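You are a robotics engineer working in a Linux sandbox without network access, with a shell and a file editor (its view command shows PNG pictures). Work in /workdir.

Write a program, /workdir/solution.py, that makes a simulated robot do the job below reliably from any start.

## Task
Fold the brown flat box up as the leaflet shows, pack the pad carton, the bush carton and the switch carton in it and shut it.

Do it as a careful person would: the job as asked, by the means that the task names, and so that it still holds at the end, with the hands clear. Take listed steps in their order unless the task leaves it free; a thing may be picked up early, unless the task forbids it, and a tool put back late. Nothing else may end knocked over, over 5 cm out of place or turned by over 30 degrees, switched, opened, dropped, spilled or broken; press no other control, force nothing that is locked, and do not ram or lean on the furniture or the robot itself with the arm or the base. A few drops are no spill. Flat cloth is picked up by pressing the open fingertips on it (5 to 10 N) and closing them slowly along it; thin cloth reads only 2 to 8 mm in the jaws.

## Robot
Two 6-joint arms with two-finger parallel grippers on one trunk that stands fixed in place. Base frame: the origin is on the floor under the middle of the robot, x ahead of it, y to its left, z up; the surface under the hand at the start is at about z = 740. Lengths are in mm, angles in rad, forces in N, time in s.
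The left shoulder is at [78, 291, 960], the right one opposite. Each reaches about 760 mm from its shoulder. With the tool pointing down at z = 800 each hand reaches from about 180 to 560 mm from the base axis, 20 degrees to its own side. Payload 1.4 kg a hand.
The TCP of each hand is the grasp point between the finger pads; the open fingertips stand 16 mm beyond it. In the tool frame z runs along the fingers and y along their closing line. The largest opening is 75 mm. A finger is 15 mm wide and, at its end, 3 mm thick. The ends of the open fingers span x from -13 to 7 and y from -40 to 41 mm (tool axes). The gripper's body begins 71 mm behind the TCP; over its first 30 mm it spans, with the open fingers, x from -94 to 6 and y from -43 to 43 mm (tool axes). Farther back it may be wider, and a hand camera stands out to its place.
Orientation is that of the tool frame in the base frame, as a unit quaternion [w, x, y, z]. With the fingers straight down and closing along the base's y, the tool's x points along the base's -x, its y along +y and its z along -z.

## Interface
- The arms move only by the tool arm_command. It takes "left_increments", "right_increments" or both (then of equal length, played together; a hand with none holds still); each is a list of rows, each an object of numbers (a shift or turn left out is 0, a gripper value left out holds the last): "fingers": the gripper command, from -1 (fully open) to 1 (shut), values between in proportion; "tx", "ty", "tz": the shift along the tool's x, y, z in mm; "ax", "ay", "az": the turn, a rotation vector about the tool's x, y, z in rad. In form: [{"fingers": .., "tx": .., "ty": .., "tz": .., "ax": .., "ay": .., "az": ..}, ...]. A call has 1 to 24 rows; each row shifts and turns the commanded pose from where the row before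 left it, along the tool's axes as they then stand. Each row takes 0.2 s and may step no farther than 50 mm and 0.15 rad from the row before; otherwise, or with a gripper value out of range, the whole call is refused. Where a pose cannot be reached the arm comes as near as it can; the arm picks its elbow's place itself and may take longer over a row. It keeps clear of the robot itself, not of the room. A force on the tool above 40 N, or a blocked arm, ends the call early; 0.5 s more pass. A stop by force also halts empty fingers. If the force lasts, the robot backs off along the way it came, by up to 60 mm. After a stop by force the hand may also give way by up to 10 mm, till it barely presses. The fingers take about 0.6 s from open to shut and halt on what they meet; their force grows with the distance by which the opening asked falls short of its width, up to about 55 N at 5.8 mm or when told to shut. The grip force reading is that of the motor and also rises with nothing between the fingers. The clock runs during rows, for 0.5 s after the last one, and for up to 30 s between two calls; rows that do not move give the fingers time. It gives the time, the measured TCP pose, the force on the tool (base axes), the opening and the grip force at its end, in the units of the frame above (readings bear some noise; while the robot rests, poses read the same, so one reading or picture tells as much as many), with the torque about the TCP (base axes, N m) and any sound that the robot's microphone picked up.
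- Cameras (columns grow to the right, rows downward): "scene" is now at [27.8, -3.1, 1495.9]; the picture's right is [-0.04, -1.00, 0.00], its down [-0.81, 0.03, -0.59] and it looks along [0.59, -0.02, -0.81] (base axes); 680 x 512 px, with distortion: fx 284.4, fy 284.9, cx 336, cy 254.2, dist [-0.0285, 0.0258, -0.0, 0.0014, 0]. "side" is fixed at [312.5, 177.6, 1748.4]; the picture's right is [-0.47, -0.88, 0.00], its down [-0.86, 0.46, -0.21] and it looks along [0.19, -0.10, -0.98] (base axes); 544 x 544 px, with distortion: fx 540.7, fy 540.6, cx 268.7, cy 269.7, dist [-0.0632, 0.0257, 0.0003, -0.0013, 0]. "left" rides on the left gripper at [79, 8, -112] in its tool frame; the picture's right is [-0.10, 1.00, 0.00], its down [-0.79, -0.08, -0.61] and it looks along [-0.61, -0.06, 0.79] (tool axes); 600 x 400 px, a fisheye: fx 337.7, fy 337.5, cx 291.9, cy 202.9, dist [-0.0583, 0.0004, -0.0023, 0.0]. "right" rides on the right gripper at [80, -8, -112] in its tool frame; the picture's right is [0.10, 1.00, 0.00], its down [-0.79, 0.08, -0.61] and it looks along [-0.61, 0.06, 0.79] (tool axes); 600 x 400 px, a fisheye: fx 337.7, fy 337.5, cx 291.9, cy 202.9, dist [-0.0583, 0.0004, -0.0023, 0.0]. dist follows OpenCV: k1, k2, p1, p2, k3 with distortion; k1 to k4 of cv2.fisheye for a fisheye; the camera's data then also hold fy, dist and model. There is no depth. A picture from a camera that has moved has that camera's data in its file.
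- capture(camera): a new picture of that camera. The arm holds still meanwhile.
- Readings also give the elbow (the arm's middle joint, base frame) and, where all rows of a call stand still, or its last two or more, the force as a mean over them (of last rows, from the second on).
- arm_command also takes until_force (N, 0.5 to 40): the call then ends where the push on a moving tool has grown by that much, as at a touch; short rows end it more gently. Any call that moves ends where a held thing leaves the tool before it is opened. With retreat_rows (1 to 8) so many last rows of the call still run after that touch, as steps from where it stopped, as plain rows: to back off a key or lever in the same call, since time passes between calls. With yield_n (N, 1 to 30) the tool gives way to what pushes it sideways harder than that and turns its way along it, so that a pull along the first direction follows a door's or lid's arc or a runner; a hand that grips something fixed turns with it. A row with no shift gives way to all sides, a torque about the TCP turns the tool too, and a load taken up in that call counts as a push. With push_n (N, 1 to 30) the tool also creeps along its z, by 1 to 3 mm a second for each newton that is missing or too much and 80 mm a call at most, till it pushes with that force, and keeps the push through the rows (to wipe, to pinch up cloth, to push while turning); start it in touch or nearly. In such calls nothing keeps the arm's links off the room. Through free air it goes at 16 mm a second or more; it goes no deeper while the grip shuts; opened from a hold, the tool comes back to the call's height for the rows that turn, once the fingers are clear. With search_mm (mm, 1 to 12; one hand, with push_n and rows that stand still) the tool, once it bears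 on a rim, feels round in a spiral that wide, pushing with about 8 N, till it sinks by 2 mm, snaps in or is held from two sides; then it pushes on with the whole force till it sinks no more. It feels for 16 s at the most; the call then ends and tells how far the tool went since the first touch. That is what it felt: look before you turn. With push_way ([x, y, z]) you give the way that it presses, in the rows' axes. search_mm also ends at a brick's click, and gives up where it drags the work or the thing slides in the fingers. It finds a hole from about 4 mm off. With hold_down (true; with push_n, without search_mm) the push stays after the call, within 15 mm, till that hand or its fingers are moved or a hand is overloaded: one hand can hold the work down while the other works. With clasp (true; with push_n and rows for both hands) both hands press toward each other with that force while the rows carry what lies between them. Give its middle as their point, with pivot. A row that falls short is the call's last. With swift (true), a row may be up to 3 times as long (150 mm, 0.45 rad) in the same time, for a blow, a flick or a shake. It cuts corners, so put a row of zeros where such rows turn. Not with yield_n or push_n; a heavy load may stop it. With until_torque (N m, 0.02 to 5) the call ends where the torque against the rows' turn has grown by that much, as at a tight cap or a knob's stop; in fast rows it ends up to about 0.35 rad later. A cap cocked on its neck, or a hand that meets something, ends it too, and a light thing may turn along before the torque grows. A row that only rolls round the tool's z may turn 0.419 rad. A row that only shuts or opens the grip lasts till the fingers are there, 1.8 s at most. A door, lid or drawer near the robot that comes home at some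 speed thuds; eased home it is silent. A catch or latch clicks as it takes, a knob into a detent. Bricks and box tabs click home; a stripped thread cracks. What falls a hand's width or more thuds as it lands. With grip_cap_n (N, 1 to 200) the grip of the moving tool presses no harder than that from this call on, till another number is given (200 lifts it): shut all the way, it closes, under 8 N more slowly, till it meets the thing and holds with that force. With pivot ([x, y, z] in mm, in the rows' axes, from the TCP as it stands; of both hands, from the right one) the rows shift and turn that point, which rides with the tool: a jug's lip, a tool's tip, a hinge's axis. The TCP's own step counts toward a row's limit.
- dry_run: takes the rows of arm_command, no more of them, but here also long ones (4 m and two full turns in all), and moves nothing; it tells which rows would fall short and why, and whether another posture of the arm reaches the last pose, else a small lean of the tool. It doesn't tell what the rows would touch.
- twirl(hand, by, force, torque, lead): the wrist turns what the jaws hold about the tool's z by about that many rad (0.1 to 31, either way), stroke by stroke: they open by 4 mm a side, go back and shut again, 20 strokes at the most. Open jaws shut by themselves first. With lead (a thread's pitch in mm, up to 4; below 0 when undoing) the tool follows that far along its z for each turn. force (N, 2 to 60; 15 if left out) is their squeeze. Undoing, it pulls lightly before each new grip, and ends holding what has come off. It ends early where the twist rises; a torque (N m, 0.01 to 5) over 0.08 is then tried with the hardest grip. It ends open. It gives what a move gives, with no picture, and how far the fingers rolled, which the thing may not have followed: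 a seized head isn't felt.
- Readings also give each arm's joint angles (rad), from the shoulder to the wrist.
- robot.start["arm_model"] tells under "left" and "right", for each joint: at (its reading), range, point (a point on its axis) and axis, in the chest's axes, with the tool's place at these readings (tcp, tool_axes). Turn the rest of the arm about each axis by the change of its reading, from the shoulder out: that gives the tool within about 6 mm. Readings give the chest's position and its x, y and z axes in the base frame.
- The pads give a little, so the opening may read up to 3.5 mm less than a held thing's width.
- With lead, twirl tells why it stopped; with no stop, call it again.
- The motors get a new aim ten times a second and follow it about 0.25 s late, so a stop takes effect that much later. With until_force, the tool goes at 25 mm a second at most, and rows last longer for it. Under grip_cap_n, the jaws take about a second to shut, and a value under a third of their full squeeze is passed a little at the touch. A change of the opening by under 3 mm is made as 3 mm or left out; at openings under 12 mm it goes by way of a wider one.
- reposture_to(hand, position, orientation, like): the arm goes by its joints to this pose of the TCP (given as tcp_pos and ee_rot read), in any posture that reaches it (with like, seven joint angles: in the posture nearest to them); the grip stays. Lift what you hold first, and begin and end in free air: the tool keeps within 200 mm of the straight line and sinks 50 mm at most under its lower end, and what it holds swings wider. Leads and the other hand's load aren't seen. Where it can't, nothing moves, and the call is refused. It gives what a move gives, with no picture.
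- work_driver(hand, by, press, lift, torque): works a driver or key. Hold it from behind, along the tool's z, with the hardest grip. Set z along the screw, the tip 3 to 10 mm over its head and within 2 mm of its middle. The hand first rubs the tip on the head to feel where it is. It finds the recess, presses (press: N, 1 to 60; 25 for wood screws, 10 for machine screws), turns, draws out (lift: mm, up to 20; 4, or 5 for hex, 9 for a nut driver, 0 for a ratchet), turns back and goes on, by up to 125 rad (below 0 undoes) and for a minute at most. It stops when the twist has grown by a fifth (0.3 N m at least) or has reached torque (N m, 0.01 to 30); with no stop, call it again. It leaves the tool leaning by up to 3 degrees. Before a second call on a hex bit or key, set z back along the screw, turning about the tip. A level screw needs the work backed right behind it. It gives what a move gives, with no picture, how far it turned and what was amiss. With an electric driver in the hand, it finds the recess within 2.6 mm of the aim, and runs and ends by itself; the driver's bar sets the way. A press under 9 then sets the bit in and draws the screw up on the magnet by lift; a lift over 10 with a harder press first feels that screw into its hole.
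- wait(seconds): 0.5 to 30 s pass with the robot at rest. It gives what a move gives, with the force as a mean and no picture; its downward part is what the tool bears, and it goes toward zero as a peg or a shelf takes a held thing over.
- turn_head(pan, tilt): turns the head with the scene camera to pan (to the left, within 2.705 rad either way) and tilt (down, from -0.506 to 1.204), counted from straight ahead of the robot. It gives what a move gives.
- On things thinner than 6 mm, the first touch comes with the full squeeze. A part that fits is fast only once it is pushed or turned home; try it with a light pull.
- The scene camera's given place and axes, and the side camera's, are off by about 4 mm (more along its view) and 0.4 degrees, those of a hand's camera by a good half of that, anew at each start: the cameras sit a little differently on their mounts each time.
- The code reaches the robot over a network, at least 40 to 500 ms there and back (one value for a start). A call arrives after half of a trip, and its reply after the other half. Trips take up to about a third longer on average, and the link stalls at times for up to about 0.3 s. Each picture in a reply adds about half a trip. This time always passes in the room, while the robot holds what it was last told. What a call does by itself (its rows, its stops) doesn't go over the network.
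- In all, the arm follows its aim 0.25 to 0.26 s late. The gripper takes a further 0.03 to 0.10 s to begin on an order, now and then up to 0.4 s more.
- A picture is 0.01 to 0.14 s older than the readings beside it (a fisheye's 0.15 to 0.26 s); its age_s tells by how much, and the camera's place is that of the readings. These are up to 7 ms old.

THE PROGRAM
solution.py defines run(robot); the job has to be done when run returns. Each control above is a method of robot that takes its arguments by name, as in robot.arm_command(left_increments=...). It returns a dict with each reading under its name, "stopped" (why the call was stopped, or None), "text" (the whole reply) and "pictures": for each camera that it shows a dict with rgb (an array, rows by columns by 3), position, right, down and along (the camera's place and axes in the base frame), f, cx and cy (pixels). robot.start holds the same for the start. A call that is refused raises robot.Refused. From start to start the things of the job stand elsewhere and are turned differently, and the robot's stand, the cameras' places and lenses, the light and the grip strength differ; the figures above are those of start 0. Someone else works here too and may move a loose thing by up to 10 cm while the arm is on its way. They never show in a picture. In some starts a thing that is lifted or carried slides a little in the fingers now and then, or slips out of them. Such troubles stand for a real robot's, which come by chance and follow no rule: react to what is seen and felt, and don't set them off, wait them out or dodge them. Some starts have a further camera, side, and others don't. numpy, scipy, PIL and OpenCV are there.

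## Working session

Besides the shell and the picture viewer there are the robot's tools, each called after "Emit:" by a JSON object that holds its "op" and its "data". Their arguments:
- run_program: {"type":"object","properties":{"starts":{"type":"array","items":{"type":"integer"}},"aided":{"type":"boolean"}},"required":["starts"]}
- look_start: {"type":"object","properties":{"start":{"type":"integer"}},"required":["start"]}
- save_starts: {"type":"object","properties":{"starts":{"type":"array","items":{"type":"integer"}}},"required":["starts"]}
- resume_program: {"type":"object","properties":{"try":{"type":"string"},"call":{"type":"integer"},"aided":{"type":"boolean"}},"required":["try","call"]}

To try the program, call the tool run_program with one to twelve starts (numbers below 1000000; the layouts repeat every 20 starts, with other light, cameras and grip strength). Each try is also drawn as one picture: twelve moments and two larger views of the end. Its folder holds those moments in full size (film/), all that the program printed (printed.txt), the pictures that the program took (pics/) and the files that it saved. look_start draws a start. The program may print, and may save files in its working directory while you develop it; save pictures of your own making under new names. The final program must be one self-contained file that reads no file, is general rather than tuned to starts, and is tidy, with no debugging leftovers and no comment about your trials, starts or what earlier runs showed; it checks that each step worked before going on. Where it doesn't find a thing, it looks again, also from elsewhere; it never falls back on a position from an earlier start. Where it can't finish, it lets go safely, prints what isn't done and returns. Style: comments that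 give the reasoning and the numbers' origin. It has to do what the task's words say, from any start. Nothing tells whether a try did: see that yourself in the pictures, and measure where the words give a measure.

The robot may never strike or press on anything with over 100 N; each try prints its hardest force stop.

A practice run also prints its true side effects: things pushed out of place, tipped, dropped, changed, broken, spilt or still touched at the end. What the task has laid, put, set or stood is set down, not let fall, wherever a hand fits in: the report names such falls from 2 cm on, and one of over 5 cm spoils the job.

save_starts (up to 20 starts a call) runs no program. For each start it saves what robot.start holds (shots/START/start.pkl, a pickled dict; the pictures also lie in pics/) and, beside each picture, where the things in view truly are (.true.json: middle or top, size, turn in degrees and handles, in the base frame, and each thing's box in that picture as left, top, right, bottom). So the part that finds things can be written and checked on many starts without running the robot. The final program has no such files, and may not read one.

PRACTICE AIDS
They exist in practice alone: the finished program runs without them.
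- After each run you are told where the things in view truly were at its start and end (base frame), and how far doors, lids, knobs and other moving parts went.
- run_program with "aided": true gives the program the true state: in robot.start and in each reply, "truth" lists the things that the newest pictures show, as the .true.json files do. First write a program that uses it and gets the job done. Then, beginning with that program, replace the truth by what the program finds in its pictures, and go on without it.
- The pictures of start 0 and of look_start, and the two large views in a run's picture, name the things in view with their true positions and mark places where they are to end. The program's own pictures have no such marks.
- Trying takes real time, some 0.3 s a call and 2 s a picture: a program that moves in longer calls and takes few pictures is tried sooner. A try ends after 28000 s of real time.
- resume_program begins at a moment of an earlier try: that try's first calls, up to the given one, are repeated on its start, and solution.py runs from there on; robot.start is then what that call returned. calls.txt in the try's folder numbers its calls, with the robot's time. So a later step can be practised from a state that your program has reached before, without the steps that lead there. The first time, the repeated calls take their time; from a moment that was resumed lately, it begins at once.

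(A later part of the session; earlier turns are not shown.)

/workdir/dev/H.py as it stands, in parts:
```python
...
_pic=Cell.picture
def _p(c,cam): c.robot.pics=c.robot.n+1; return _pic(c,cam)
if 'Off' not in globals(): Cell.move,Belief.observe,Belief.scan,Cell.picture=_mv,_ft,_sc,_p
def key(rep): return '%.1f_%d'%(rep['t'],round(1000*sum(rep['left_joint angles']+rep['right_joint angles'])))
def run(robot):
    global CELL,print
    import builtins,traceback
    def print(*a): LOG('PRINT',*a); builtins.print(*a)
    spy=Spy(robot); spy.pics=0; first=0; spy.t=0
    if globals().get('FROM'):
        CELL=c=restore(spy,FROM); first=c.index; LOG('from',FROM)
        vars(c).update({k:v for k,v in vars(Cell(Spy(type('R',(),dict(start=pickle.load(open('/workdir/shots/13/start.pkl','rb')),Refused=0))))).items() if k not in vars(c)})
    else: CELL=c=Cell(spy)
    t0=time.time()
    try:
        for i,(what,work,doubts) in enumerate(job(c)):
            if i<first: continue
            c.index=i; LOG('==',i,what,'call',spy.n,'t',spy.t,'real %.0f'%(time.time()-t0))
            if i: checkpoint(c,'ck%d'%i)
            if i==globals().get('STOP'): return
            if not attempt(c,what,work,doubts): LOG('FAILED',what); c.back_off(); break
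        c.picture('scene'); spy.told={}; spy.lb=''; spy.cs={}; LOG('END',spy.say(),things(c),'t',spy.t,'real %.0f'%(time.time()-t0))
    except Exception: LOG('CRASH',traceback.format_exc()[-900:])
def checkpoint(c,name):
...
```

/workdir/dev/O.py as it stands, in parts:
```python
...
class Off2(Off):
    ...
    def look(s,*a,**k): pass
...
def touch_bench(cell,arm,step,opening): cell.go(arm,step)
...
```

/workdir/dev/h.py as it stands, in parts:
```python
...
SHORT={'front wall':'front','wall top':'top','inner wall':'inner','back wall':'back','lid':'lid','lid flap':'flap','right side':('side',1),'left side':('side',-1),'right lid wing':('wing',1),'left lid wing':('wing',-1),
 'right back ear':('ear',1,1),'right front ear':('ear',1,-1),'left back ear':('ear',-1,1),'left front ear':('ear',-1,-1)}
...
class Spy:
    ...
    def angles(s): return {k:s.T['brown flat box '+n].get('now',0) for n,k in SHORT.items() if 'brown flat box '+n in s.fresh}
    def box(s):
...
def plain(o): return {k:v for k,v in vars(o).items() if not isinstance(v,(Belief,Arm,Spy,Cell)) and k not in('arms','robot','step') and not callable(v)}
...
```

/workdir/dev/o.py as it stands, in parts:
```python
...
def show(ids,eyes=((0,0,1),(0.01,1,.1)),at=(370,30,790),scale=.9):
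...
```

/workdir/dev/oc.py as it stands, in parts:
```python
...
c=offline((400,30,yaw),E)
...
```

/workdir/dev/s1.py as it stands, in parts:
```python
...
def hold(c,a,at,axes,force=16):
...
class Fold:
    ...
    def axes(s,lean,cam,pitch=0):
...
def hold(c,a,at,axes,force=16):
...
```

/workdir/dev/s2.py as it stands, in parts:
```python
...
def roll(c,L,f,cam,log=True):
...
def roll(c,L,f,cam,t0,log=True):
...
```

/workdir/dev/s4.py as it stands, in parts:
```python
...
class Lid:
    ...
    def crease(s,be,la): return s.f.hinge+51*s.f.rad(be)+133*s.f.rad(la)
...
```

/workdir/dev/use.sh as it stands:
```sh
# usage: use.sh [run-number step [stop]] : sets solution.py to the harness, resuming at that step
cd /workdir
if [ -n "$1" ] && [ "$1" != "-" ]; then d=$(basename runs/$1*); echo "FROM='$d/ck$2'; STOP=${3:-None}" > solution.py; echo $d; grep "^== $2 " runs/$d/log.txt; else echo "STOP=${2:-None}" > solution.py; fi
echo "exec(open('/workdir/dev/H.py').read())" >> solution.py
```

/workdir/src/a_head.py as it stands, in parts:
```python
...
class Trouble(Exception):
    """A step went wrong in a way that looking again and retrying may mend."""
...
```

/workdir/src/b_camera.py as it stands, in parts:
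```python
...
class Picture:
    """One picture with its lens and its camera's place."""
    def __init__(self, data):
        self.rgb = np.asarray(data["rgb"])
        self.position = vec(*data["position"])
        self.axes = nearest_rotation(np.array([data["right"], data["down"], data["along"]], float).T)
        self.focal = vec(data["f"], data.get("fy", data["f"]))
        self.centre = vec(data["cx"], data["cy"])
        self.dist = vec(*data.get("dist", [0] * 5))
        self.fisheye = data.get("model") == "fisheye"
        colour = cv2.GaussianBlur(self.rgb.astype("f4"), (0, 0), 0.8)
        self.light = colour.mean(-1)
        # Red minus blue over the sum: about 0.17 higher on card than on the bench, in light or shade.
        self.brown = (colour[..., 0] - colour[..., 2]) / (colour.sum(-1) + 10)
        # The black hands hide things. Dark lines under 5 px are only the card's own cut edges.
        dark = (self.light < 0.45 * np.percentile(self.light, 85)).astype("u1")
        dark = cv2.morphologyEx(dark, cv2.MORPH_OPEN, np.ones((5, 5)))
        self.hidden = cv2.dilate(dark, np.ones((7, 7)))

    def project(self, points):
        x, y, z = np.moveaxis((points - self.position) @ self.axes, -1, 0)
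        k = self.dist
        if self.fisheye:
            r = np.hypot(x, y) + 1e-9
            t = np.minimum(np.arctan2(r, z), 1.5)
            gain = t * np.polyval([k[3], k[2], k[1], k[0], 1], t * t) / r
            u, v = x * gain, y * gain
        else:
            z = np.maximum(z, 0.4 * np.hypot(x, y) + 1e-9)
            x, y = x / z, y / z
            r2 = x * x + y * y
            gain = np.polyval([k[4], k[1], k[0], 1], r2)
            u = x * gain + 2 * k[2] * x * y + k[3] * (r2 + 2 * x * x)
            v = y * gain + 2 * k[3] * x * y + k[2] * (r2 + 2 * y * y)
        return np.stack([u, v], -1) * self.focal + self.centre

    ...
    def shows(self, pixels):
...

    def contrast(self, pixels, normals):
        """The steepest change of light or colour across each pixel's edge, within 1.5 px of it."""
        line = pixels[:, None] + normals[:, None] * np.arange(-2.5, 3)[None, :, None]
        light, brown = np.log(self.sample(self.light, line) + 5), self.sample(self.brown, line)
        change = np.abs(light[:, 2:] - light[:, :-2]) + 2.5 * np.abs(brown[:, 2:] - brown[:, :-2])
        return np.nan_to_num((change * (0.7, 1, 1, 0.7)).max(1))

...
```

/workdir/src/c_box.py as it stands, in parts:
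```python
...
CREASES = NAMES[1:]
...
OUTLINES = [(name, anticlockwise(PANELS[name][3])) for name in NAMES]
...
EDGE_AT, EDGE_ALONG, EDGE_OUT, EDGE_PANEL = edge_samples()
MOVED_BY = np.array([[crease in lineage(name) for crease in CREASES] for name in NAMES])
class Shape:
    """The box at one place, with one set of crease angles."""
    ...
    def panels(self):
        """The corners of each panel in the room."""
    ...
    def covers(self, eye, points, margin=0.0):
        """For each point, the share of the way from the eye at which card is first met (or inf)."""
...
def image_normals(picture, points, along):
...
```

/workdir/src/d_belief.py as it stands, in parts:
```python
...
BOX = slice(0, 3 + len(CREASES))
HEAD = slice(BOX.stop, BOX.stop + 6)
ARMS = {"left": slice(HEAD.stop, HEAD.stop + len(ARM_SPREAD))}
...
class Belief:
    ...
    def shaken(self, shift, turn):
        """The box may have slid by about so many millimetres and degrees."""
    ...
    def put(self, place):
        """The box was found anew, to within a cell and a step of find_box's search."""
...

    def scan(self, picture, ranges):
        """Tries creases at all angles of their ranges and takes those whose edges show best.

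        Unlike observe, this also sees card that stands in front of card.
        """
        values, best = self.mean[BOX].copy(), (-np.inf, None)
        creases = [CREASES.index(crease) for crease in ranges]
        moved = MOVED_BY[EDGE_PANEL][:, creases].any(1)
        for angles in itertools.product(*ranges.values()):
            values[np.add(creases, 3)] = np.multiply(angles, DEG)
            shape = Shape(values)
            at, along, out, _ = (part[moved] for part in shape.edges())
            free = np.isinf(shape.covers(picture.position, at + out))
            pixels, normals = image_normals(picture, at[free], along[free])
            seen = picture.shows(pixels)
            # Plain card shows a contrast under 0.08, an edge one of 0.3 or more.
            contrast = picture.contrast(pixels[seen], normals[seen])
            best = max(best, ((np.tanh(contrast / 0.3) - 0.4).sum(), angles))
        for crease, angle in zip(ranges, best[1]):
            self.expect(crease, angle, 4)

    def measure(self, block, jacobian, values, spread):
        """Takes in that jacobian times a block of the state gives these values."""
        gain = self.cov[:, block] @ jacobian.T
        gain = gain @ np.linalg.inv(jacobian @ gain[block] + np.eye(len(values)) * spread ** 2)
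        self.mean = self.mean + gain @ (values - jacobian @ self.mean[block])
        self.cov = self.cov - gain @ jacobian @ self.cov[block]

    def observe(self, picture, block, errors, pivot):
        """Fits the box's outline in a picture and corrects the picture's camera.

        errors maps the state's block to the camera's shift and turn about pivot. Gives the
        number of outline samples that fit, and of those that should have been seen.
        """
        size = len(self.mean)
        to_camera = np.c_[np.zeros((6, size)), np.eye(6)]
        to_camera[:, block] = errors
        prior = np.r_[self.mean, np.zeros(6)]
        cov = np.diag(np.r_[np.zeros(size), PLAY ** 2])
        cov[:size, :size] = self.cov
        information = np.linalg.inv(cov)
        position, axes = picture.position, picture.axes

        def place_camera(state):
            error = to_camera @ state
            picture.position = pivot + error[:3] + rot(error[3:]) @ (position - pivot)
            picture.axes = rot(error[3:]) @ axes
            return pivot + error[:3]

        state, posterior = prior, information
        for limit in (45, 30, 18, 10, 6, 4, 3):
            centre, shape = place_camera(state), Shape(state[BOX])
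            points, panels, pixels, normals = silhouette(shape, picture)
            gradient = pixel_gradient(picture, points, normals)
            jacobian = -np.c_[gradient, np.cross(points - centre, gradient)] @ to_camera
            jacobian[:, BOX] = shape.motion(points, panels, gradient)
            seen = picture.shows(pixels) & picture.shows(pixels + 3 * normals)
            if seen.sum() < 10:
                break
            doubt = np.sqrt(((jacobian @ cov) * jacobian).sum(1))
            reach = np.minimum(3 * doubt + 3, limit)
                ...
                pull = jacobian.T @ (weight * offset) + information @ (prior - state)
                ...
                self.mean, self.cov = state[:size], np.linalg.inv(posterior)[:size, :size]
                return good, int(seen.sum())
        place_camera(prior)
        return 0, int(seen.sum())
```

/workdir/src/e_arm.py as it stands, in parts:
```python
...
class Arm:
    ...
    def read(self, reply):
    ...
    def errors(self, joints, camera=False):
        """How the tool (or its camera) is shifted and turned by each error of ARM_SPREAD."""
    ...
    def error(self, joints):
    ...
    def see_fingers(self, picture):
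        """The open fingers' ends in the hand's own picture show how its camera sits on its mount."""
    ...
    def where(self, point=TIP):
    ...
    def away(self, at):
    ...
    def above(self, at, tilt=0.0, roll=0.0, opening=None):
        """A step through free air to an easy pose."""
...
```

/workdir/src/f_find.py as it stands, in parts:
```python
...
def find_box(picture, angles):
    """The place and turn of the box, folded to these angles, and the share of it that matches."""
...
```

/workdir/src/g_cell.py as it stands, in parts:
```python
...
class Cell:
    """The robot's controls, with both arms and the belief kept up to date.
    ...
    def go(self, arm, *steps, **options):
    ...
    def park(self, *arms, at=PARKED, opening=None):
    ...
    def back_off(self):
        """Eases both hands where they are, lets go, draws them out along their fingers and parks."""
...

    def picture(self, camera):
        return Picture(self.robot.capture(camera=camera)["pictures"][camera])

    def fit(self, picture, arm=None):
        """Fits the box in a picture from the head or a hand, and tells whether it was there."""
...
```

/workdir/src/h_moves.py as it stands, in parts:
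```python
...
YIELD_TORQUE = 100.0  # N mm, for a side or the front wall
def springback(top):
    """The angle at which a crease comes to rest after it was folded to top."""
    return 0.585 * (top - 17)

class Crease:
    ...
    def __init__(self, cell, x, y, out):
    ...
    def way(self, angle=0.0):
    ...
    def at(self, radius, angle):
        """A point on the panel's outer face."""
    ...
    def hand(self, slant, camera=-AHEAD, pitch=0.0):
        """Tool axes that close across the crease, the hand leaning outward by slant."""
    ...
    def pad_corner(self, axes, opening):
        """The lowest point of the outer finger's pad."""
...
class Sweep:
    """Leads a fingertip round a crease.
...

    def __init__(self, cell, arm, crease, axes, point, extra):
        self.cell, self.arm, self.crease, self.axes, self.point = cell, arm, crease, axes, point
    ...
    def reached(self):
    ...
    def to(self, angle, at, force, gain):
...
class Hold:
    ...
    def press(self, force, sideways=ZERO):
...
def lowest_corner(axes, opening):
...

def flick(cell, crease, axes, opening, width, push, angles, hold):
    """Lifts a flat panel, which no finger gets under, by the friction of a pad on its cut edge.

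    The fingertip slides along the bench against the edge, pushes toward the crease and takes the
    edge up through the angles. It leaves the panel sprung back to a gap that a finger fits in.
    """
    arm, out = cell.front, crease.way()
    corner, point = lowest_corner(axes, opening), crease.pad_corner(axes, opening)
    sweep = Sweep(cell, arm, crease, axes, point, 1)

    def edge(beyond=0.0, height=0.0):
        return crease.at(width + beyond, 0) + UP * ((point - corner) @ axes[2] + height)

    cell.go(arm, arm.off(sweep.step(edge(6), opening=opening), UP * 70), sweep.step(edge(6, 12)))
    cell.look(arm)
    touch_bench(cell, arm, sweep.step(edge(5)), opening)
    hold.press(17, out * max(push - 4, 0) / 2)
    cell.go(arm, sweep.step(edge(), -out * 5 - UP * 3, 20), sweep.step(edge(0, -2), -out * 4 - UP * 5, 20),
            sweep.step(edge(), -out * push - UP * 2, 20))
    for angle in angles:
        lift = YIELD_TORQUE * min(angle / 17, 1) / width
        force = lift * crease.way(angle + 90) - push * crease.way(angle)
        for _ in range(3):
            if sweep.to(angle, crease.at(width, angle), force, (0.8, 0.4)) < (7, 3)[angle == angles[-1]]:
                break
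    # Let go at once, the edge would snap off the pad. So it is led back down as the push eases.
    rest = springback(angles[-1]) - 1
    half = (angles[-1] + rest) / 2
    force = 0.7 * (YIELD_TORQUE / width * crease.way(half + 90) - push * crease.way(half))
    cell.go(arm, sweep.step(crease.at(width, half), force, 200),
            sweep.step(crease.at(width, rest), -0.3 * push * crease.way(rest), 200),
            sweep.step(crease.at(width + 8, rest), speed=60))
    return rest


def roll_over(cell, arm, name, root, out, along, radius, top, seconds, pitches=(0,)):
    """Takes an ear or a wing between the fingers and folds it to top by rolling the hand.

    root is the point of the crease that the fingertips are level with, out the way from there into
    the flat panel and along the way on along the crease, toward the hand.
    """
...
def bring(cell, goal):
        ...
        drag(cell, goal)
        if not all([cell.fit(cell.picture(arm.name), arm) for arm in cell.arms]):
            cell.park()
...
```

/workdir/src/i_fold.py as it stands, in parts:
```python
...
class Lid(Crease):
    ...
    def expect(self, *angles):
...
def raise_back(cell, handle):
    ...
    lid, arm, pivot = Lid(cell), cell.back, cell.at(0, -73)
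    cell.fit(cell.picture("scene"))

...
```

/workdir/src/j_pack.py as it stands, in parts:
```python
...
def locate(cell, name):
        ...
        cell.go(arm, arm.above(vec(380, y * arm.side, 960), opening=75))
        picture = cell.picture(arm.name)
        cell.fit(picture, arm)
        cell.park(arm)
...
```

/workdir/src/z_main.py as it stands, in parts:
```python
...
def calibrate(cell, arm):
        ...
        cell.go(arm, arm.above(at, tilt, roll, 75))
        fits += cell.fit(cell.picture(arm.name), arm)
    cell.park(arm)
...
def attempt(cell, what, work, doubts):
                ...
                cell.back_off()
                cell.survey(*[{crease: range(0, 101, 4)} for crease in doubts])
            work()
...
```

```bash
cd /workdir && cat dev/h.py; cat dev/last.sh
```

```text
# dev harness: logging, truth, checkpoints
import glob, pickle, json, sys, time, os
for _f in sorted(glob.glob(''+globals().get('SRC','/workdir/dev/src_old')+'/*.py')): exec(compile(open(_f).read(),_f,'exec'))
np.set_printoptions(suppress=True,precision=1,linewidth=200)
_log=open('log.txt','w')
def LOG(*a): _log.write(' '.join(map(str,a))+'\n'); _log.flush()
SHORT={'front wall':'front','wall top':'top','inner wall':'inner','back wall':'back','lid':'lid','lid flap':'flap','right side':('side',1),'left side':('side',-1),'right lid wing':('wing',1),'left lid wing':('wing',-1),
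 'right back ear':('ear',1,1),'right front ear':('ear',1,-1),'left back ear':('ear',-1,1),'left front ear':('ear',-1,-1)}
def nm(k): return k if isinstance(k,str) else k[0][0]+''.join('+-'[s<0] for s in k[1:])
class Spy:
    def __init__(s,r): s.r=r; s.start=r.start; s.Refused=r.Refused; s.n=0; s.last=r.start; s.T={}; s.told={}; s.note(r.start)
    def note(s,rep):
        s.last=rep; s.t=rep.get('t',vars(s).get('t',0))
        for t in rep.get('truth',[]): s.T[t['name']]=t
        s.fresh={t['name'] for t in rep.get('truth',[])}
    def __getattr__(s,k):
        f=getattr(s.r,k)
        def g(**kw):
            s.n+=1; rep=f(**kw)
            if k!='dry_run':
                s.note(rep)
                for l in rep['text'].split('\n'):
                    if any(w in l for w in('sound','short','stopped','reach','click','hear','thud')) and 'held thing' not in l: LOG('   !',s.n,l[:70 if 'held thing' in l else 200])
            return rep
        return g
    def angles(s): return {k:s.T['brown flat box '+n].get('now',0) for n,k in SHORT.items() if 'brown flat box '+n in s.fresh}
    def box(s):
        t=s.T.get('brown flat box'); return None if t is None else vec(*t['centre'][:2],t['yaw'])
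    def say(s):
        t=s.T.get('brown flat box',{}); b='box %s %s t%s '%([int(v) for v in t['centre']],t['yaw'],t['tilt']) if t else ''; b,s.lb=(b if b!=vars(s).get('lb') else ''),b
        return ('#%d '%s.n)+b+' '.join('%s=%.0f'%(nm(k),v) for k,v in s.angles().items() if abs(v-s.told.get(k,0))>1.5 and not s.told.update({k:v}))
def plain(o): return {k:v for k,v in vars(o).items() if not isinstance(v,(Belief,Arm,Spy,Cell)) and k not in('arms','robot','step') and not callable(v)}
def checkpoint(c,name):
    d=dict(n=c.robot.n,cell=plain(c),refs={k:v.name for k,v in vars(c).items() if isinstance(v,Arm)},belief=plain(c.belief),left=plain(c.left),right=plain(c.right))
    pickle.dump(d,open(name+'.pkl','wb')); LOG('CHECKPOINT',name,'call',c.robot.n,'t',c.robot.last.get('t'))
def restore(robot,path,cls=None):
    d=pickle.load(open('/workdir/runs/'+path+'.pkl','rb')); c=object.__new__(cls or Cell); vars(c).update(d['cell']); c.robot=robot; robot.n=d['n']
    c.belief=Belief(); vars(c.belief).update(d['belief'])
    for h in('left','right'):
        a=object.__new__(Arm); vars(a).update(d[h]); a.belief=c.belief; setattr(c,h,a)
    c.arms=(c.left,c.right)
    for k,v in d['refs'].items(): setattr(c,k,getattr(c,v))
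    return c
def overlay(pic,shape):
    im=pic.rgb.copy()
    for u in silhouette(shape,pic)[2]:
        if np.abs(u).max()<2000: cv2.circle(im,(int(round(u[0])),int(round(u[1]))),1,(255,0,0),-1)
    return im
def save(name,im): cv2.imwrite(name+'.png',im[...,::-1])
def guarded(fn,c):
    import traceback
    try: fn(c)
    except (Exception,SystemExit): LOG(traceback.format_exc()[-400:])
d=$(ls -d /workdir/runs/* | tail -1); echo $d; cut -c1-${W:-170} $d/log.txt
```

```bash
cd /workdir && ls runs | tail -8; cat runs/088_start19/log.txt | tail -80 | cut -c1-200
```

```text
083_start13
084_start13
085_start13
086_start13
087_start11
087_start13
087_start19
088_start19
drag:235 f e[-2,0,1] o0 F[1,0,12] b e[2,0,-1] o0 F[0,0,11] #60 box [362, 166, 742] 152.0 t0 
drag:243 f e[-4,-3,1] o0 F[-2,-3,9] b e[5,0,-1] o0 F[5,0,8] #61 box [330, 47, 742] 174.0 t0 
drag:251 f e[-4,-2,1] o0 F[-1,-4,10] b e[4,1,-1] o0 F[5,2,11] #62 box [330, 46, 742] 175.0 t0 
drag:251 f e[-3,-1,1] o0 F[-2,-4,11] b e[3,1,0] o0 F[5,0,10] #63 
drag:253 f e[1,-2,0] o0 F[0,0,-1] b e[1,1,-2] o0 F[1,0,-2] #64 
   fit p65 (180, 251) dbox [0.6 1.3] -0.0
   fit p66 (208, 275) dbox [0.3 1.1] -0.1
drag:231 f e[1,-1,0] o0 F[0,0,0] b e[-1,0,-2] o0 F[-2,-1,0] #67 
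   fit p68 (195, 259) dbox [1.2 1.3] -0.0
drag:235 f e[1,-1,1] o0 F[-1,1,12] b e[1,-1,-1] o0 F[-1,1,11] #69 
drag:243 f e[-2,-1,2] o0 F[-3,-3,10] b e[6,-1,-1] o0 F[5,-2,9] #70 box [333, 33, 742] 178.0 t0 
drag:251 f e[-2,-1,2] o0 F[-3,-3,9] b e[6,-1,-1] o0 F[6,0,9] #71 box [333, 32, 742] 179.0 t0 
drag:251 f e[-2,-1,2] o0 F[-2,-3,10] b e[4,0,-1] o0 F[3,-3,10] #72 box [334, 32, 742] 179.0 t0 
drag:253 f e[1,-1,0] o0 F[0,0,0] b e[1,0,-2] o0 F[0,-1,-2] #73 
   fit p74 (190, 252) dbox [-0.4  0.5] -0.3
   fit p75 (200, 264) dbox [-0.   0.8] -0.3
body:7 f e[1,0,-1] o0 F[1,1,-1] b e[1,-1,-1] o0 F[1,-1,-2] #76 
placed 76
-- 6 -30 7 4
   fit p79 (112, 137) dbox [0.7 0.6] -0.4
   seat r 53.6 t -0.2 true 0.2 F [ 2. -0.  3.]
   in r 52.8 t 1.5 true 0.2 F [-8. -0.  2.]
   to 2 r 52.7 t 2.2 true 0.9 F [-9. -1. -2.]
   to 4 r 52.5 t 2.2 true 1.0 F [-7. -1. -1.]
   to 4 r 52.4 t 2.3 true 1.1 F [-8. -1. -2.]
   to 4 r 52.2 t 3.7 true 2.4 F [-11.  -1.  -3.]
   ease r 51.2 t 1.3 true 0.8 F [-6. -0. -1.]
   ease r 50.0 t 1.1 true 1.5 F [ 3. -2.  1.]
   off r 61.1 t 4.9 true 1.3 F [ 3. -0.  0.]
-- 6 -30 7 13
   seat r 54.8 t -0.1 true 1.3 F [-2.  1.  6.]
   in r 52.8 t 2.0 true 1.2 F [-9. -1.  1.]
   to 6 r 52.2 t 3.9 true 3.1 F [-9.  0. -2.]
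   to 13 r 52.1 t 10.5 true 10.2 F [-10.   0.  -3.]
   to 13 r 51.7 t 10.5 true 10.4 F [-8. -2. -3.]
   to 13 r 51.1 t 11.7 true 11.8 F [-5. -2. -3.]
   wait r 50.9 t 12.0 true 12.0 F [-7. -1. -3.]
   wait r 50.7 t 12.3 true 12.2 F [-7. -1. -3.]
   wait r 50.6 t 12.4 true 12.4 F [-8. -1. -2.]
   wait r 50.5 t 12.6 true 12.5 F [-7. -0. -2.]
   ease r 49.5 t 4.2 true 4.9 F [-2. -1.  1.]
   ease r 49.9 t 2.9 true 3.9 F [-4. -1. -1.]
   off r 60.3 t 5.1 true 0.9 F [ 4. -1.  1.]
-- 0 -30 7 4
   seat r 60.2 t 2.0 true 0.0 F [-1. -2.  8.]
   in r 51.2 t 4.2 true 0.1 F [-11.   1.   3.]
   to 2 r 50.4 t 4.1 true 0.1 F [-8. -1. -1.]
   to 4 r 38.4 t 6.1 true -0.0 F [-6. -1.  2.]
-- 0 -30 9 13
   seat r 55.4 t 2.3 true 0.0 F [-2. -0.  6.]
   in r 52.2 t 4.2 true 0.3 F [-12.  -0.   3.]
   to 6 r 41.1 t 6.1 true -0.0 F [-6. -1.  5.]
   to 13 r 4.2 t 65.6 true 0.0 F [-5. -0.  3.]
   wait r 2.8 t 130.9 true 0.0 F [-4.  0.  3.]
   wait r 3.2 t 142.1 true 0.0 F [-4.  0.  3.]
   wait r 4.9 t 163.6 true 0.0 F [-4.  0.  3.]
   wait r 6.0 t 168.7 true 0.0 F [-5.  0.  3.]
-- 6 -30 4 4
   seat r 55.5 t -0.0 true 0.1 F [-1.  1.  5.]
   in r 50.1 t 1.1 true 0.1 F [-3. -1.  3.]
   to 2 r 48.8 t 1.3 true 0.4 F [-3. -1. -2.]
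   to 4 r 48.8 t 3.2 true 2.0 F [-4. -0. -1.]
   ease r 48.5 t 2.3 true 2.0 F [-0. -1. -0.]
   ease r 49.1 t 1.7 true 1.5 F [-1. -1. -0.]
   off r 60.3 t 6.3 true 1.4 F [-1.  1.  0.]
-- 6 -30 9 13
   seat r 53.8 t -0.4 true 1.4 F [ 2. -2.  6.]
   in r 51.2 t 2.3 true 1.4 F [-10.  -0.   2.]
   to 6 r 50.7 t 5.5 true 5.4 F [-7. -2. -1.]
   to 13 r 48.7 t 10.6 true 9.0 F [-14.  -1.  -3.]
   to 13 r 48.4 t 10.2 true 9.0 F [-11.  -1.  -2.]
   to 13 r 48.1 t 10.4 true 9.4 F [-11.  -1.  -3.]
   to 13 r 47.8 t 12.6 true 11.7 F [-9. -2. -2.]
   wait r 47.4 t 12.8 true 11.8 F [-9. -2. -3.]
   wait r 47.3 t 12.8 true 11.9 F [-8. -1. -2.]
   wait r 46.9 t 13.2 true 12.0 F [-10.  -2.  -2.]
   wait r 46.8 t 13.6 true 12.1 F [-11.  -2.  -2.]
   ease r 45.0 t 1.7 true 2.4 F [-3. -3.  1.]
   ease r 44.2 t -0.1 true 1.4 F [ 2. -1.  1.]
   off r 58.0 t 3.5 true 1.4 F [ 5. -1.  1.]
```

```bash
cd /workdir && python3 - <<'E'
import re
p='src/h_moves.py'; s=open(p).read()
a=s.index('def flick('); b=s.index('def roll_over(')
new='''def flick(cell, crease, axes, opening, width, push, angles, hold):
    """Lifts a flat panel, which no finger gets under, by the friction of a pad on its cut edge.

    The fingertip slides along the bench against the edge, pushes toward the crease and takes the
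    edge up through the angles. Gives the angle that the panel has sprung back to.
    """
    arm, out = cell.front, crease.way()
    corner, point = lowest_corner(axes, opening), crease.pad_corner(axes, opening)
    step = Sweep(cell, arm, crease, axes, point).step

    def edge(beyond=0.0, height=0.0):
        return crease.at(width + beyond, 0) + UP * ((point - corner) @ axes[2] + height)

    def lift(push, angles, rest):
        def force(angle):
            bend = YIELD_TORQUE * min(angle / 17, 1) / width
            return bend * crease.way(angle + 90) - push * crease.way(angle)

        sweep = Sweep(cell, arm, crease, axes, point, 1)
        cell.go(arm, step(edge(), -out * min(push, 5) - UP * 3, 20), step(edge(0, -2), -out * 4 - UP * 5, 20),
                step(edge(), -out * push - UP * 2, 20))
        for angle in angles:
            for _ in range(3):
                lag = sweep.to(angle, crease.at(width, angle), force(angle), (0.8, 0.4))
                if sweep.reached()[0] < width - 9:  # off the edge, the finger springs in over the card
                    cell.go(arm, step(arm.where(point) + UP * 40))
                    return False
                if lag < min(3 if angle == angles[-1] else 7, 0.4 * width * angle * DEG):
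                    break
        # Let go at once, the edge would snap off the pad. So it is led back down as the push eases.
        half = (angles[-1] + rest) / 2
        cell.go(arm, step(crease.at(width, half), 0.7 * force(half), 200),
                step(crease.at(width, rest), -0.3 * push * crease.way(rest), 200),
                step(crease.at(width + 8, rest), speed=60))
        return True

    rest = springback(angles[-1]) - 1
    for _ in range(5):
        cell.go(arm, arm.off(step(edge(6), opening=opening), UP * 70), step(edge(6, 12)))
        cell.look(arm)
        touch_bench(cell, arm, step(edge(5)), opening)
        hold.press(17, out * max(push - 4, 0) / 2)
        # At first only the finger's corner bears on the cut face, and soon slides off it. But after
        # a nudge the crease's friction keeps the edge a millimetre up, where it lies on the pad.
        if lift(4, (2, 4.5), 3):
            cell.go(arm, step(edge(6, 3), speed=40), step(edge(5, -2), -UP * 2, 20))
            if lift(push, angles, rest):
                return rest
    raise Trouble("the edge keeps slipping off the finger")


'''
s=s[:a]+new+s[b:]
s=s.replace("def __init__(self, cell, arm, crease, axes, point, extra):","def __init__(self, cell, arm, crease, axes, point, extra=0.0):")
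open(p,'w').write(s)
E
ls runs/087_start13 runs/087_start13/pics | head -40; cat dev/O.py | head -60; cat dev/oc.py
```

```text
runs/087_start13:
calls.txt
ck1.pkl
ck2.pkl
ck3.pkl
ck4.pkl
ck5.pkl
ck6.pkl
ck7.pkl
ck8.pkl
film
film.png
log.txt
pics
printed.txt
solution.py

runs/087_start13/pics:
000_left.json
000_left.png
000_right.json
000_right.png
000_scene.json
000_scene.png
000_side.json
000_side.png
003_scene.json
003_scene.png
006_left.json
006_left.png
008_left.json
008_left.png
011_left.json
011_left.png
013_left.json
013_left.png
017_left.json
017_left.png
019_left.json
019_left.png
# offline clearance check of the final source with an ideal robot
SRC='/workdir/src'
exec(open('/workdir/dev/o.py').read().replace("exec(open('/workdir/dev/h.py').read())","exec(open('/workdir/dev/h.py').read())").split("def balls(a,q,op)")[0])
exec("def bgap"+open('/workdir/dev/o.py').read().split("def bgap")[1].split("def pgap")[0])
exec("LINK,SPH"+open('/workdir/dev/o.py').read().split("LINK,SPH")[1].split("def stance")[0]) if 0 else None
LINK,SPH=pickle.load(open('/workdir/dev/spheres.pkl','rb'))
def rballs(a,q):
    p,Rr,pts,J=a.chain(q); ax=J[3:].T
    F=[(o,hand_axes(z,x)) for o,z,x in((pts[1],ax[1],pts[2]-pts[1]),(pts[3],ax[3],pts[2]-pts[3]),(pts[3],ax[3],ax[4]),(pts[4],ax[4],ax[5]))]+[(p,Rr)]
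    return np.array([(*(F[k][0]+F[k][1]@s[:3]),s[3]) for k,s in zip(LINK,SPH)])
def caller():
    f=sys._getframe(2)
    while f.f_code.co_name in('go','move','each','both','grip','park','<lambda>','<listcomp>','to','_g'): f=f.f_back
    return '%s:%d'%(f.f_code.co_name,f.f_lineno)
class Off2(Off):
    verbose=False
    def move(s,paths,**o):
        worst={}
        def note(k,g):
            if k not in worst or g[0]<worst[k][0]: worst[k]=g
        for steps in zip(*paths.values()):
            q0={a:(a.goal_joints,a.commanded_joints) for a in s.arms}; mid={}
            for a,st in zip(paths,steps):
                trail=[]; rt=a.rows_to
                a.rows_to=lambda j,o:(trail.append((a.goal_joints,j)),rt(j,o))[1]
                try: a.plan(st)
                except Trouble as e: LOG('   UNREACHABLE',caller(),e); raise
                finally: del a.rows_to
                mid[a]=trail
                if st.opening is not None: a.opening=st.opening
                a.joints=a.goal_joints+FLEX*a.lead; a.reading=a.chain(a.joints)[:2]
                for g,q in trail: note('lim',(round(min((q-a.limits[:,0]).min(),(a.limits[:,1]-q).min()),2),a.name[0]))
            n=max(map(len,mid.values()))
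            for i in sorted(set(list(range(n-1,0,-3))+[n-1])):
                J={a:mid[a][min(i,len(mid[a])-1)] if a in mid else (a.goal_joints,a.commanded_joints) for a in s.arms}
                P={a:parts(a,J[a][0],a.opening) for a in s.arms}
                note('hands',gap(P[s.left],P[s.right],25)); note('cmd',(round(bgap(rballs(s.left,J[s.left][1]),rballs(s.right,J[s.right][1]))),))
                for a in paths:
                    note('plate',min(gap(parts(a,J[a][1],a.opening),PLATE,15),gap(P[a],PLATE,15))); z=lowest([h for h in P[a] if h[0].name[:3]!='tip']); note('table',(round(z[0]-740),z[1]))
                    if s.solid: note('box',gap([h for h in P[a] if h[0].name[:3]!='tip'],boxp(s.belief.shape()),10))
                    note('xmax',(-round(max(((h.v@R.T+p)@vec(1,0,-.25)).max()+185 for h,p,R in P[a])),))
        Off.frames.append([(P[s.left],(90,90,200)),(P[s.right],(90,170,90)),(boxp(s.belief.shape()),(200,160,110)),(PLATE,(80,80,80))])
        lim=dict(hands=15,cmd=8,plate=10,table=8,box=-1.5,lim=.08,xmax=-max(540,s.bench_edge+400))
        bad=' '.join(k+':'+','.join(str(x) for x in v if x!='') for k,v in worst.items() if v[0]<lim[k])
        if bad or s.verbose: LOG('  ',len(Off.frames)-1,caller(),bad)
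    solid=True
    def look(s,*a,**k): pass
    def fit(s,*a,**k): return True
    def picture(s,*a): pass
    def survey(s,*a): pass
    def grip(s,arm,step,force,least): s.go(arm,replace(step,opening=0)); arm.opening=max(least+1,2); s.clicks+=1
def offline(box,E):
    r=FakeRobot(); r.start=pickle.load(open('/workdir/shots/13/start.pkl','rb'))
    c=type('O',(Off2,Cell),{})(r); c.belief.mean[:3]=box[0],box[1],box[2]*DEG; c.bench_edge=E; c.mirror=1 if np.cos(box[2]*DEG)<0 else -1
    c.solid=False; c.park(); c.solid=True
    return c
def touch_bench(cell,arm,step,opening): cell.go(arm,step)
_leave=Lid.leave_flap
def _lf(s,*a):
    try: _leave(s,*a)
exec(open('/workdir/dev/O.py').read())
E,yaw,a,b=map(int,sys.argv[1:5])
c=offline((400,30,yaw),E)
for i,(what,work,d) in enumerate(job(c)):
    if a<=i<=b:
        LOG('==',i,what)
        try: work()
        except Trouble as e: LOG('TROUBLE',e)
        if 'side' in what:
            for k in CREASES:
                if k[0]=='ear' and c.belief.angle(k)<0: c.belief.expect(k,-38,1)
```

```bash
cd /workdir && python3 - <<'E'
def sub(p,a,b,n=1):
    s=open(p).read(); assert s.count(a)>=1,(p,a); open(p,'w').write(s.replace(a,b) if n==0 else s.replace(a,b,n))
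def cut(p,a,b,new):
    s=open(p).read(); i=s.index(a); j=s.index(b,i) if b else len(s); open(p,'w').write(s[:i]+new+s[j:])
sub('src/b_camera.py','''        self.focal = vec(''','''        # As reported; and the part of the state that holds this camera's errors, the map from there
        # to its shift and turn, and the point that it turns about.
        self.reported, self.block, self.errors, self.pivot = (self.position, self.axes), None, None, None
        self.focal = vec(''')
sub('src/b_camera.py','''    def project(self, points):''','''    def correct(self, error):
        """Shifts and turns the camera from its reported place."""
        position, axes = self.reported
        self.position = self.pivot + error[:3] + rot(error[3:]) @ (position - self.pivot)
        self.axes = rot(error[3:]) @ axes

    def project(self, points):''')
sub('src/b_camera.py','''    def contrast(self''','''    def mask(self, polygons):
        """The pixels that the polygons cover. Their sides are split, as the lens bends them."""
        mask = np.zeros(self.light.shape, "u1")
        for corners in polygons:
            points = np.linspace(corners, np.roll(corners, -1, 0), 4, endpoint=False, axis=1).reshape(-1, 3)
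            cv2.fillPoly(mask, [(self.project(points) * 16).round().astype("i4")], 1, shift=4)
        return mask > 0

    def contrast(self''')
cut('src/d_belief.py','    def scan(','    def measure(','''    def scan(self, pictures, ranges):
        """Tries creases at all angles of their ranges and takes those that match the pictures best.

        Unlike observe, this needs no good guess, and it also sees card in front of card.
        """
        values, best = self.mean[BOX].copy(), (-np.inf, None)
        creases = [CREASES.index(crease) for crease in ranges]
        moved = MOVED_BY[EDGE_PANEL][:, creases].any(1)
        evidence = [card_evidence(self.shape(), picture) for picture in pictures]
        for angles in itertools.product(*ranges.values()):
            values[np.add(creases, 3)] = np.multiply(angles, DEG)
            shape = Shape(values)
            best = max(best, (sum(likeness(shape, moved, *pair) for pair in zip(pictures, evidence)), angles))
        for crease, angle in zip(ranges, best[1]):
            self.expect(crease, angle, 3)

''')
cut('src/d_belief.py','    def observe(','        prior = np.r_','''    def observe(self, picture):
        """Fits the box's outline in a picture and corrects the picture's camera.

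        Gives the number of outline samples that fit: 0 if the box is not where it should be.
        """
        size = len(self.mean)
        to_camera = np.c_[np.zeros((6, size)), np.eye(6)]
        to_camera[:, picture.block] = picture.errors
''')
cut('src/d_belief.py','        position, axes = picture.position','        state, posterior = prior','')
sub('src/d_belief.py','''            centre, shape = place_camera(state), Shape(state[BOX])
''','''            picture.correct(to_camera @ state)
            centre, shape = picture.pivot + to_camera[:3] @ state, Shape(state[BOX])
''')
sub('src/d_belief.py','place_camera(state)','picture.correct(to_camera @ state)')
sub('src/d_belief.py','place_camera(prior)','picture.correct(to_camera @ prior)')
sub('src/d_belief.py','return good, int(seen.sum())','return good')
sub('src/d_belief.py','return 0, int(seen.sum())','return 0')
s=open('src/c_box.py').read().rstrip('\n')+'''


def card_evidence(shape, picture):
    """For each pixel, the square millimetres of card (above 0) or of bench (below 0) that it shows."""
    visible = picture.hidden == 0
    inside = picture.mask(shape.panels()) & visible
    if not inside.any():
        return np.zeros(visible.shape)
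    area = (np.linalg.norm(shape.origin - picture.position) / picture.focal[0]) ** 2
    return np.clip((picture.brown - np.median(picture.brown[inside]) + 0.085) / 0.04, -1, 1) * visible * area


def likeness(shape, samples, picture, evidence):
    """How well a shape covers the card in a picture, and how well these of its edge samples show."""
    at, along, out, _ = (part[samples] for part in shape.edges())
    free = np.isinf(shape.covers(picture.position, at + out))
    pixels, normals = image_normals(picture, at[free], along[free])
    seen = picture.shows(pixels)
    # Plain card shows a contrast under 0.08, an edge one of 0.3 or more.
    edges = (np.tanh(picture.contrast(pixels[seen], normals[seen]) / 0.3) - 0.4).sum()
    return edges + evidence[picture.mask(shape.panels())].sum() / 30


'''
open('src/c_box.py','w').write(s)
cut('src/g_cell.py','    def picture(self',None,'''    def picture(self, arm=None):
        """A picture from a hand or else the head, with the known errors of its camera put right."""
        camera = arm.name if arm else "scene"
        picture = Picture(self.robot.capture(camera=camera)["pictures"][camera])
        if arm:
            arm.see_fingers(picture)
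            picture.block, picture.pivot = ARMS[arm.name], arm.reading[0]
            picture.errors = arm.errors(arm.joints, camera=True)
        else:
            picture.block, picture.pivot = HEAD, picture.position
            picture.errors = np.kron(np.eye(2), picture.axes)
        picture.correct(picture.errors @ self.belief.mean[picture.block])
        return picture

    def sees_box(self, arm=None):
        return self.belief.observe(self.picture(arm)) > 0

    def look(self, arm):
        """Checks the box's place from this hand. Someone may have moved it meanwhile."""
        self.belief.shaken(3, 1)
        if not (self.sees_box(arm) or self.sees_box()):
            raise Trouble("the box is not where it was")

    def survey(self):
        """Finds the box with the head, wherever it lies."""
        self.belief.shaken(4, 1)
        picture = self.picture()
        if not self.belief.observe(picture):
            place, share = find_box(picture, self.belief.mean[BOX][3:])
            if share < 0.5:
                raise Trouble("the box is not in view")
            self.belief.put(place)
            self.belief.observe(picture)
        return picture

    def sights(self, creases):
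        """Pictures of these panels from the head and, slantwise from either side, from both hands."""
        self.park()
        pictures = [self.survey()]
        corners = np.vstack([corners for corners, (name, _) in zip(self.belief.shape().panels(), OUTLINES)
                             if name in creases])
        target = (corners.min(0) + corners.max(0)) / 2
        height = max(corners[:, 2].max() for corners in self.belief.shape().panels()) + 50
        for arm in self.arms:
            # From here the target lies 300 mm off, in the half of the picture that the hand leaves free.
            at = arm.foot + arm.away(target) * max(np.linalg.norm((target - arm.foot)[:2]) - 90, 250)
            self.go(arm, arm.above(vec(*at[:2], max(target[2] + 150, height)), 24, opening=75))
            pictures.append(self.picture(arm))
            self.park(arm)
        return pictures

''')
sub('src/h_moves.py','cell.fit(cell.picture(arm.name), arm) for','cell.sees_box(arm) for')
sub('src/i_fold.py','cell.fit(cell.picture("scene"))','cell.sees_box()',0)
sub('src/j_pack.py','''picture = cell.picture(arm.name)
        cell.fit(picture, arm)''','''picture = cell.picture(arm)
        cell.belief.observe(picture)''',0)
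sub('src/z_main.py','cell.fit(cell.picture(arm.name), arm)','cell.sees_box(arm)')
sub('src/z_main.py','''cell.survey(*[{crease: range(0, 101, 4)} for crease in doubts])''','''pictures = cell.sights(doubts) if doubts else [cell.survey()]
                for crease in doubts:
                    cell.belief.scan(pictures, {crease: range(0, 101, 4)})''')
p='dev/H.py'
sub(p,"def _p(c,cam): c.robot.pics=c.robot.n+1; return _pic(c,cam)","def _p(c,arm=None): c.robot.pics=c.robot.n+1; return _pic(c,arm)")
sub(p,"c.picture('scene')","c.picture()")
sub(p,"c.back_off(); break\n","c.back_off(); break\n            if doubts and globals().get('COLLECT',1): c.sights(doubts)\n")
sub(p,"def key(rep)","""_sights=Cell.sights
def _si(c,creases):
    pics=_sights(c,creases); r=c.robot
    pickle.dump(dict(pics=[{k:v for k,v in vars(p).items() if k not in('light','brown','hidden')} for p in pics],belief=plain(c.belief),creases=creases,angles={k:r.T['brown flat box '+n].get('now',0) for n,k in SHORT.items() if 'brown flat box '+n in r.T},box=r.box(),index=c.index),open('sight%03d.pkl'%r.n,'wb'))
    return pics
if 'Off' not in globals(): Cell.sights=_si
def key(rep)""")
sub('dev/O.py',"    def fit(s,*a,**k): return True\n","    def sees_box(s,*a,**k): return True\n")
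E
grep -n "\.fit(" src/*.py; sh dev/use.sh; python3 dev/oc.py 190 180 4 5; cat log.txt | cut -c1-150
```

```text
== 4 fold up the far side
== 5 fold up the near side
   43 __init__:85 lim:0.07,r
   46 press:91 lim:0.07,r
```

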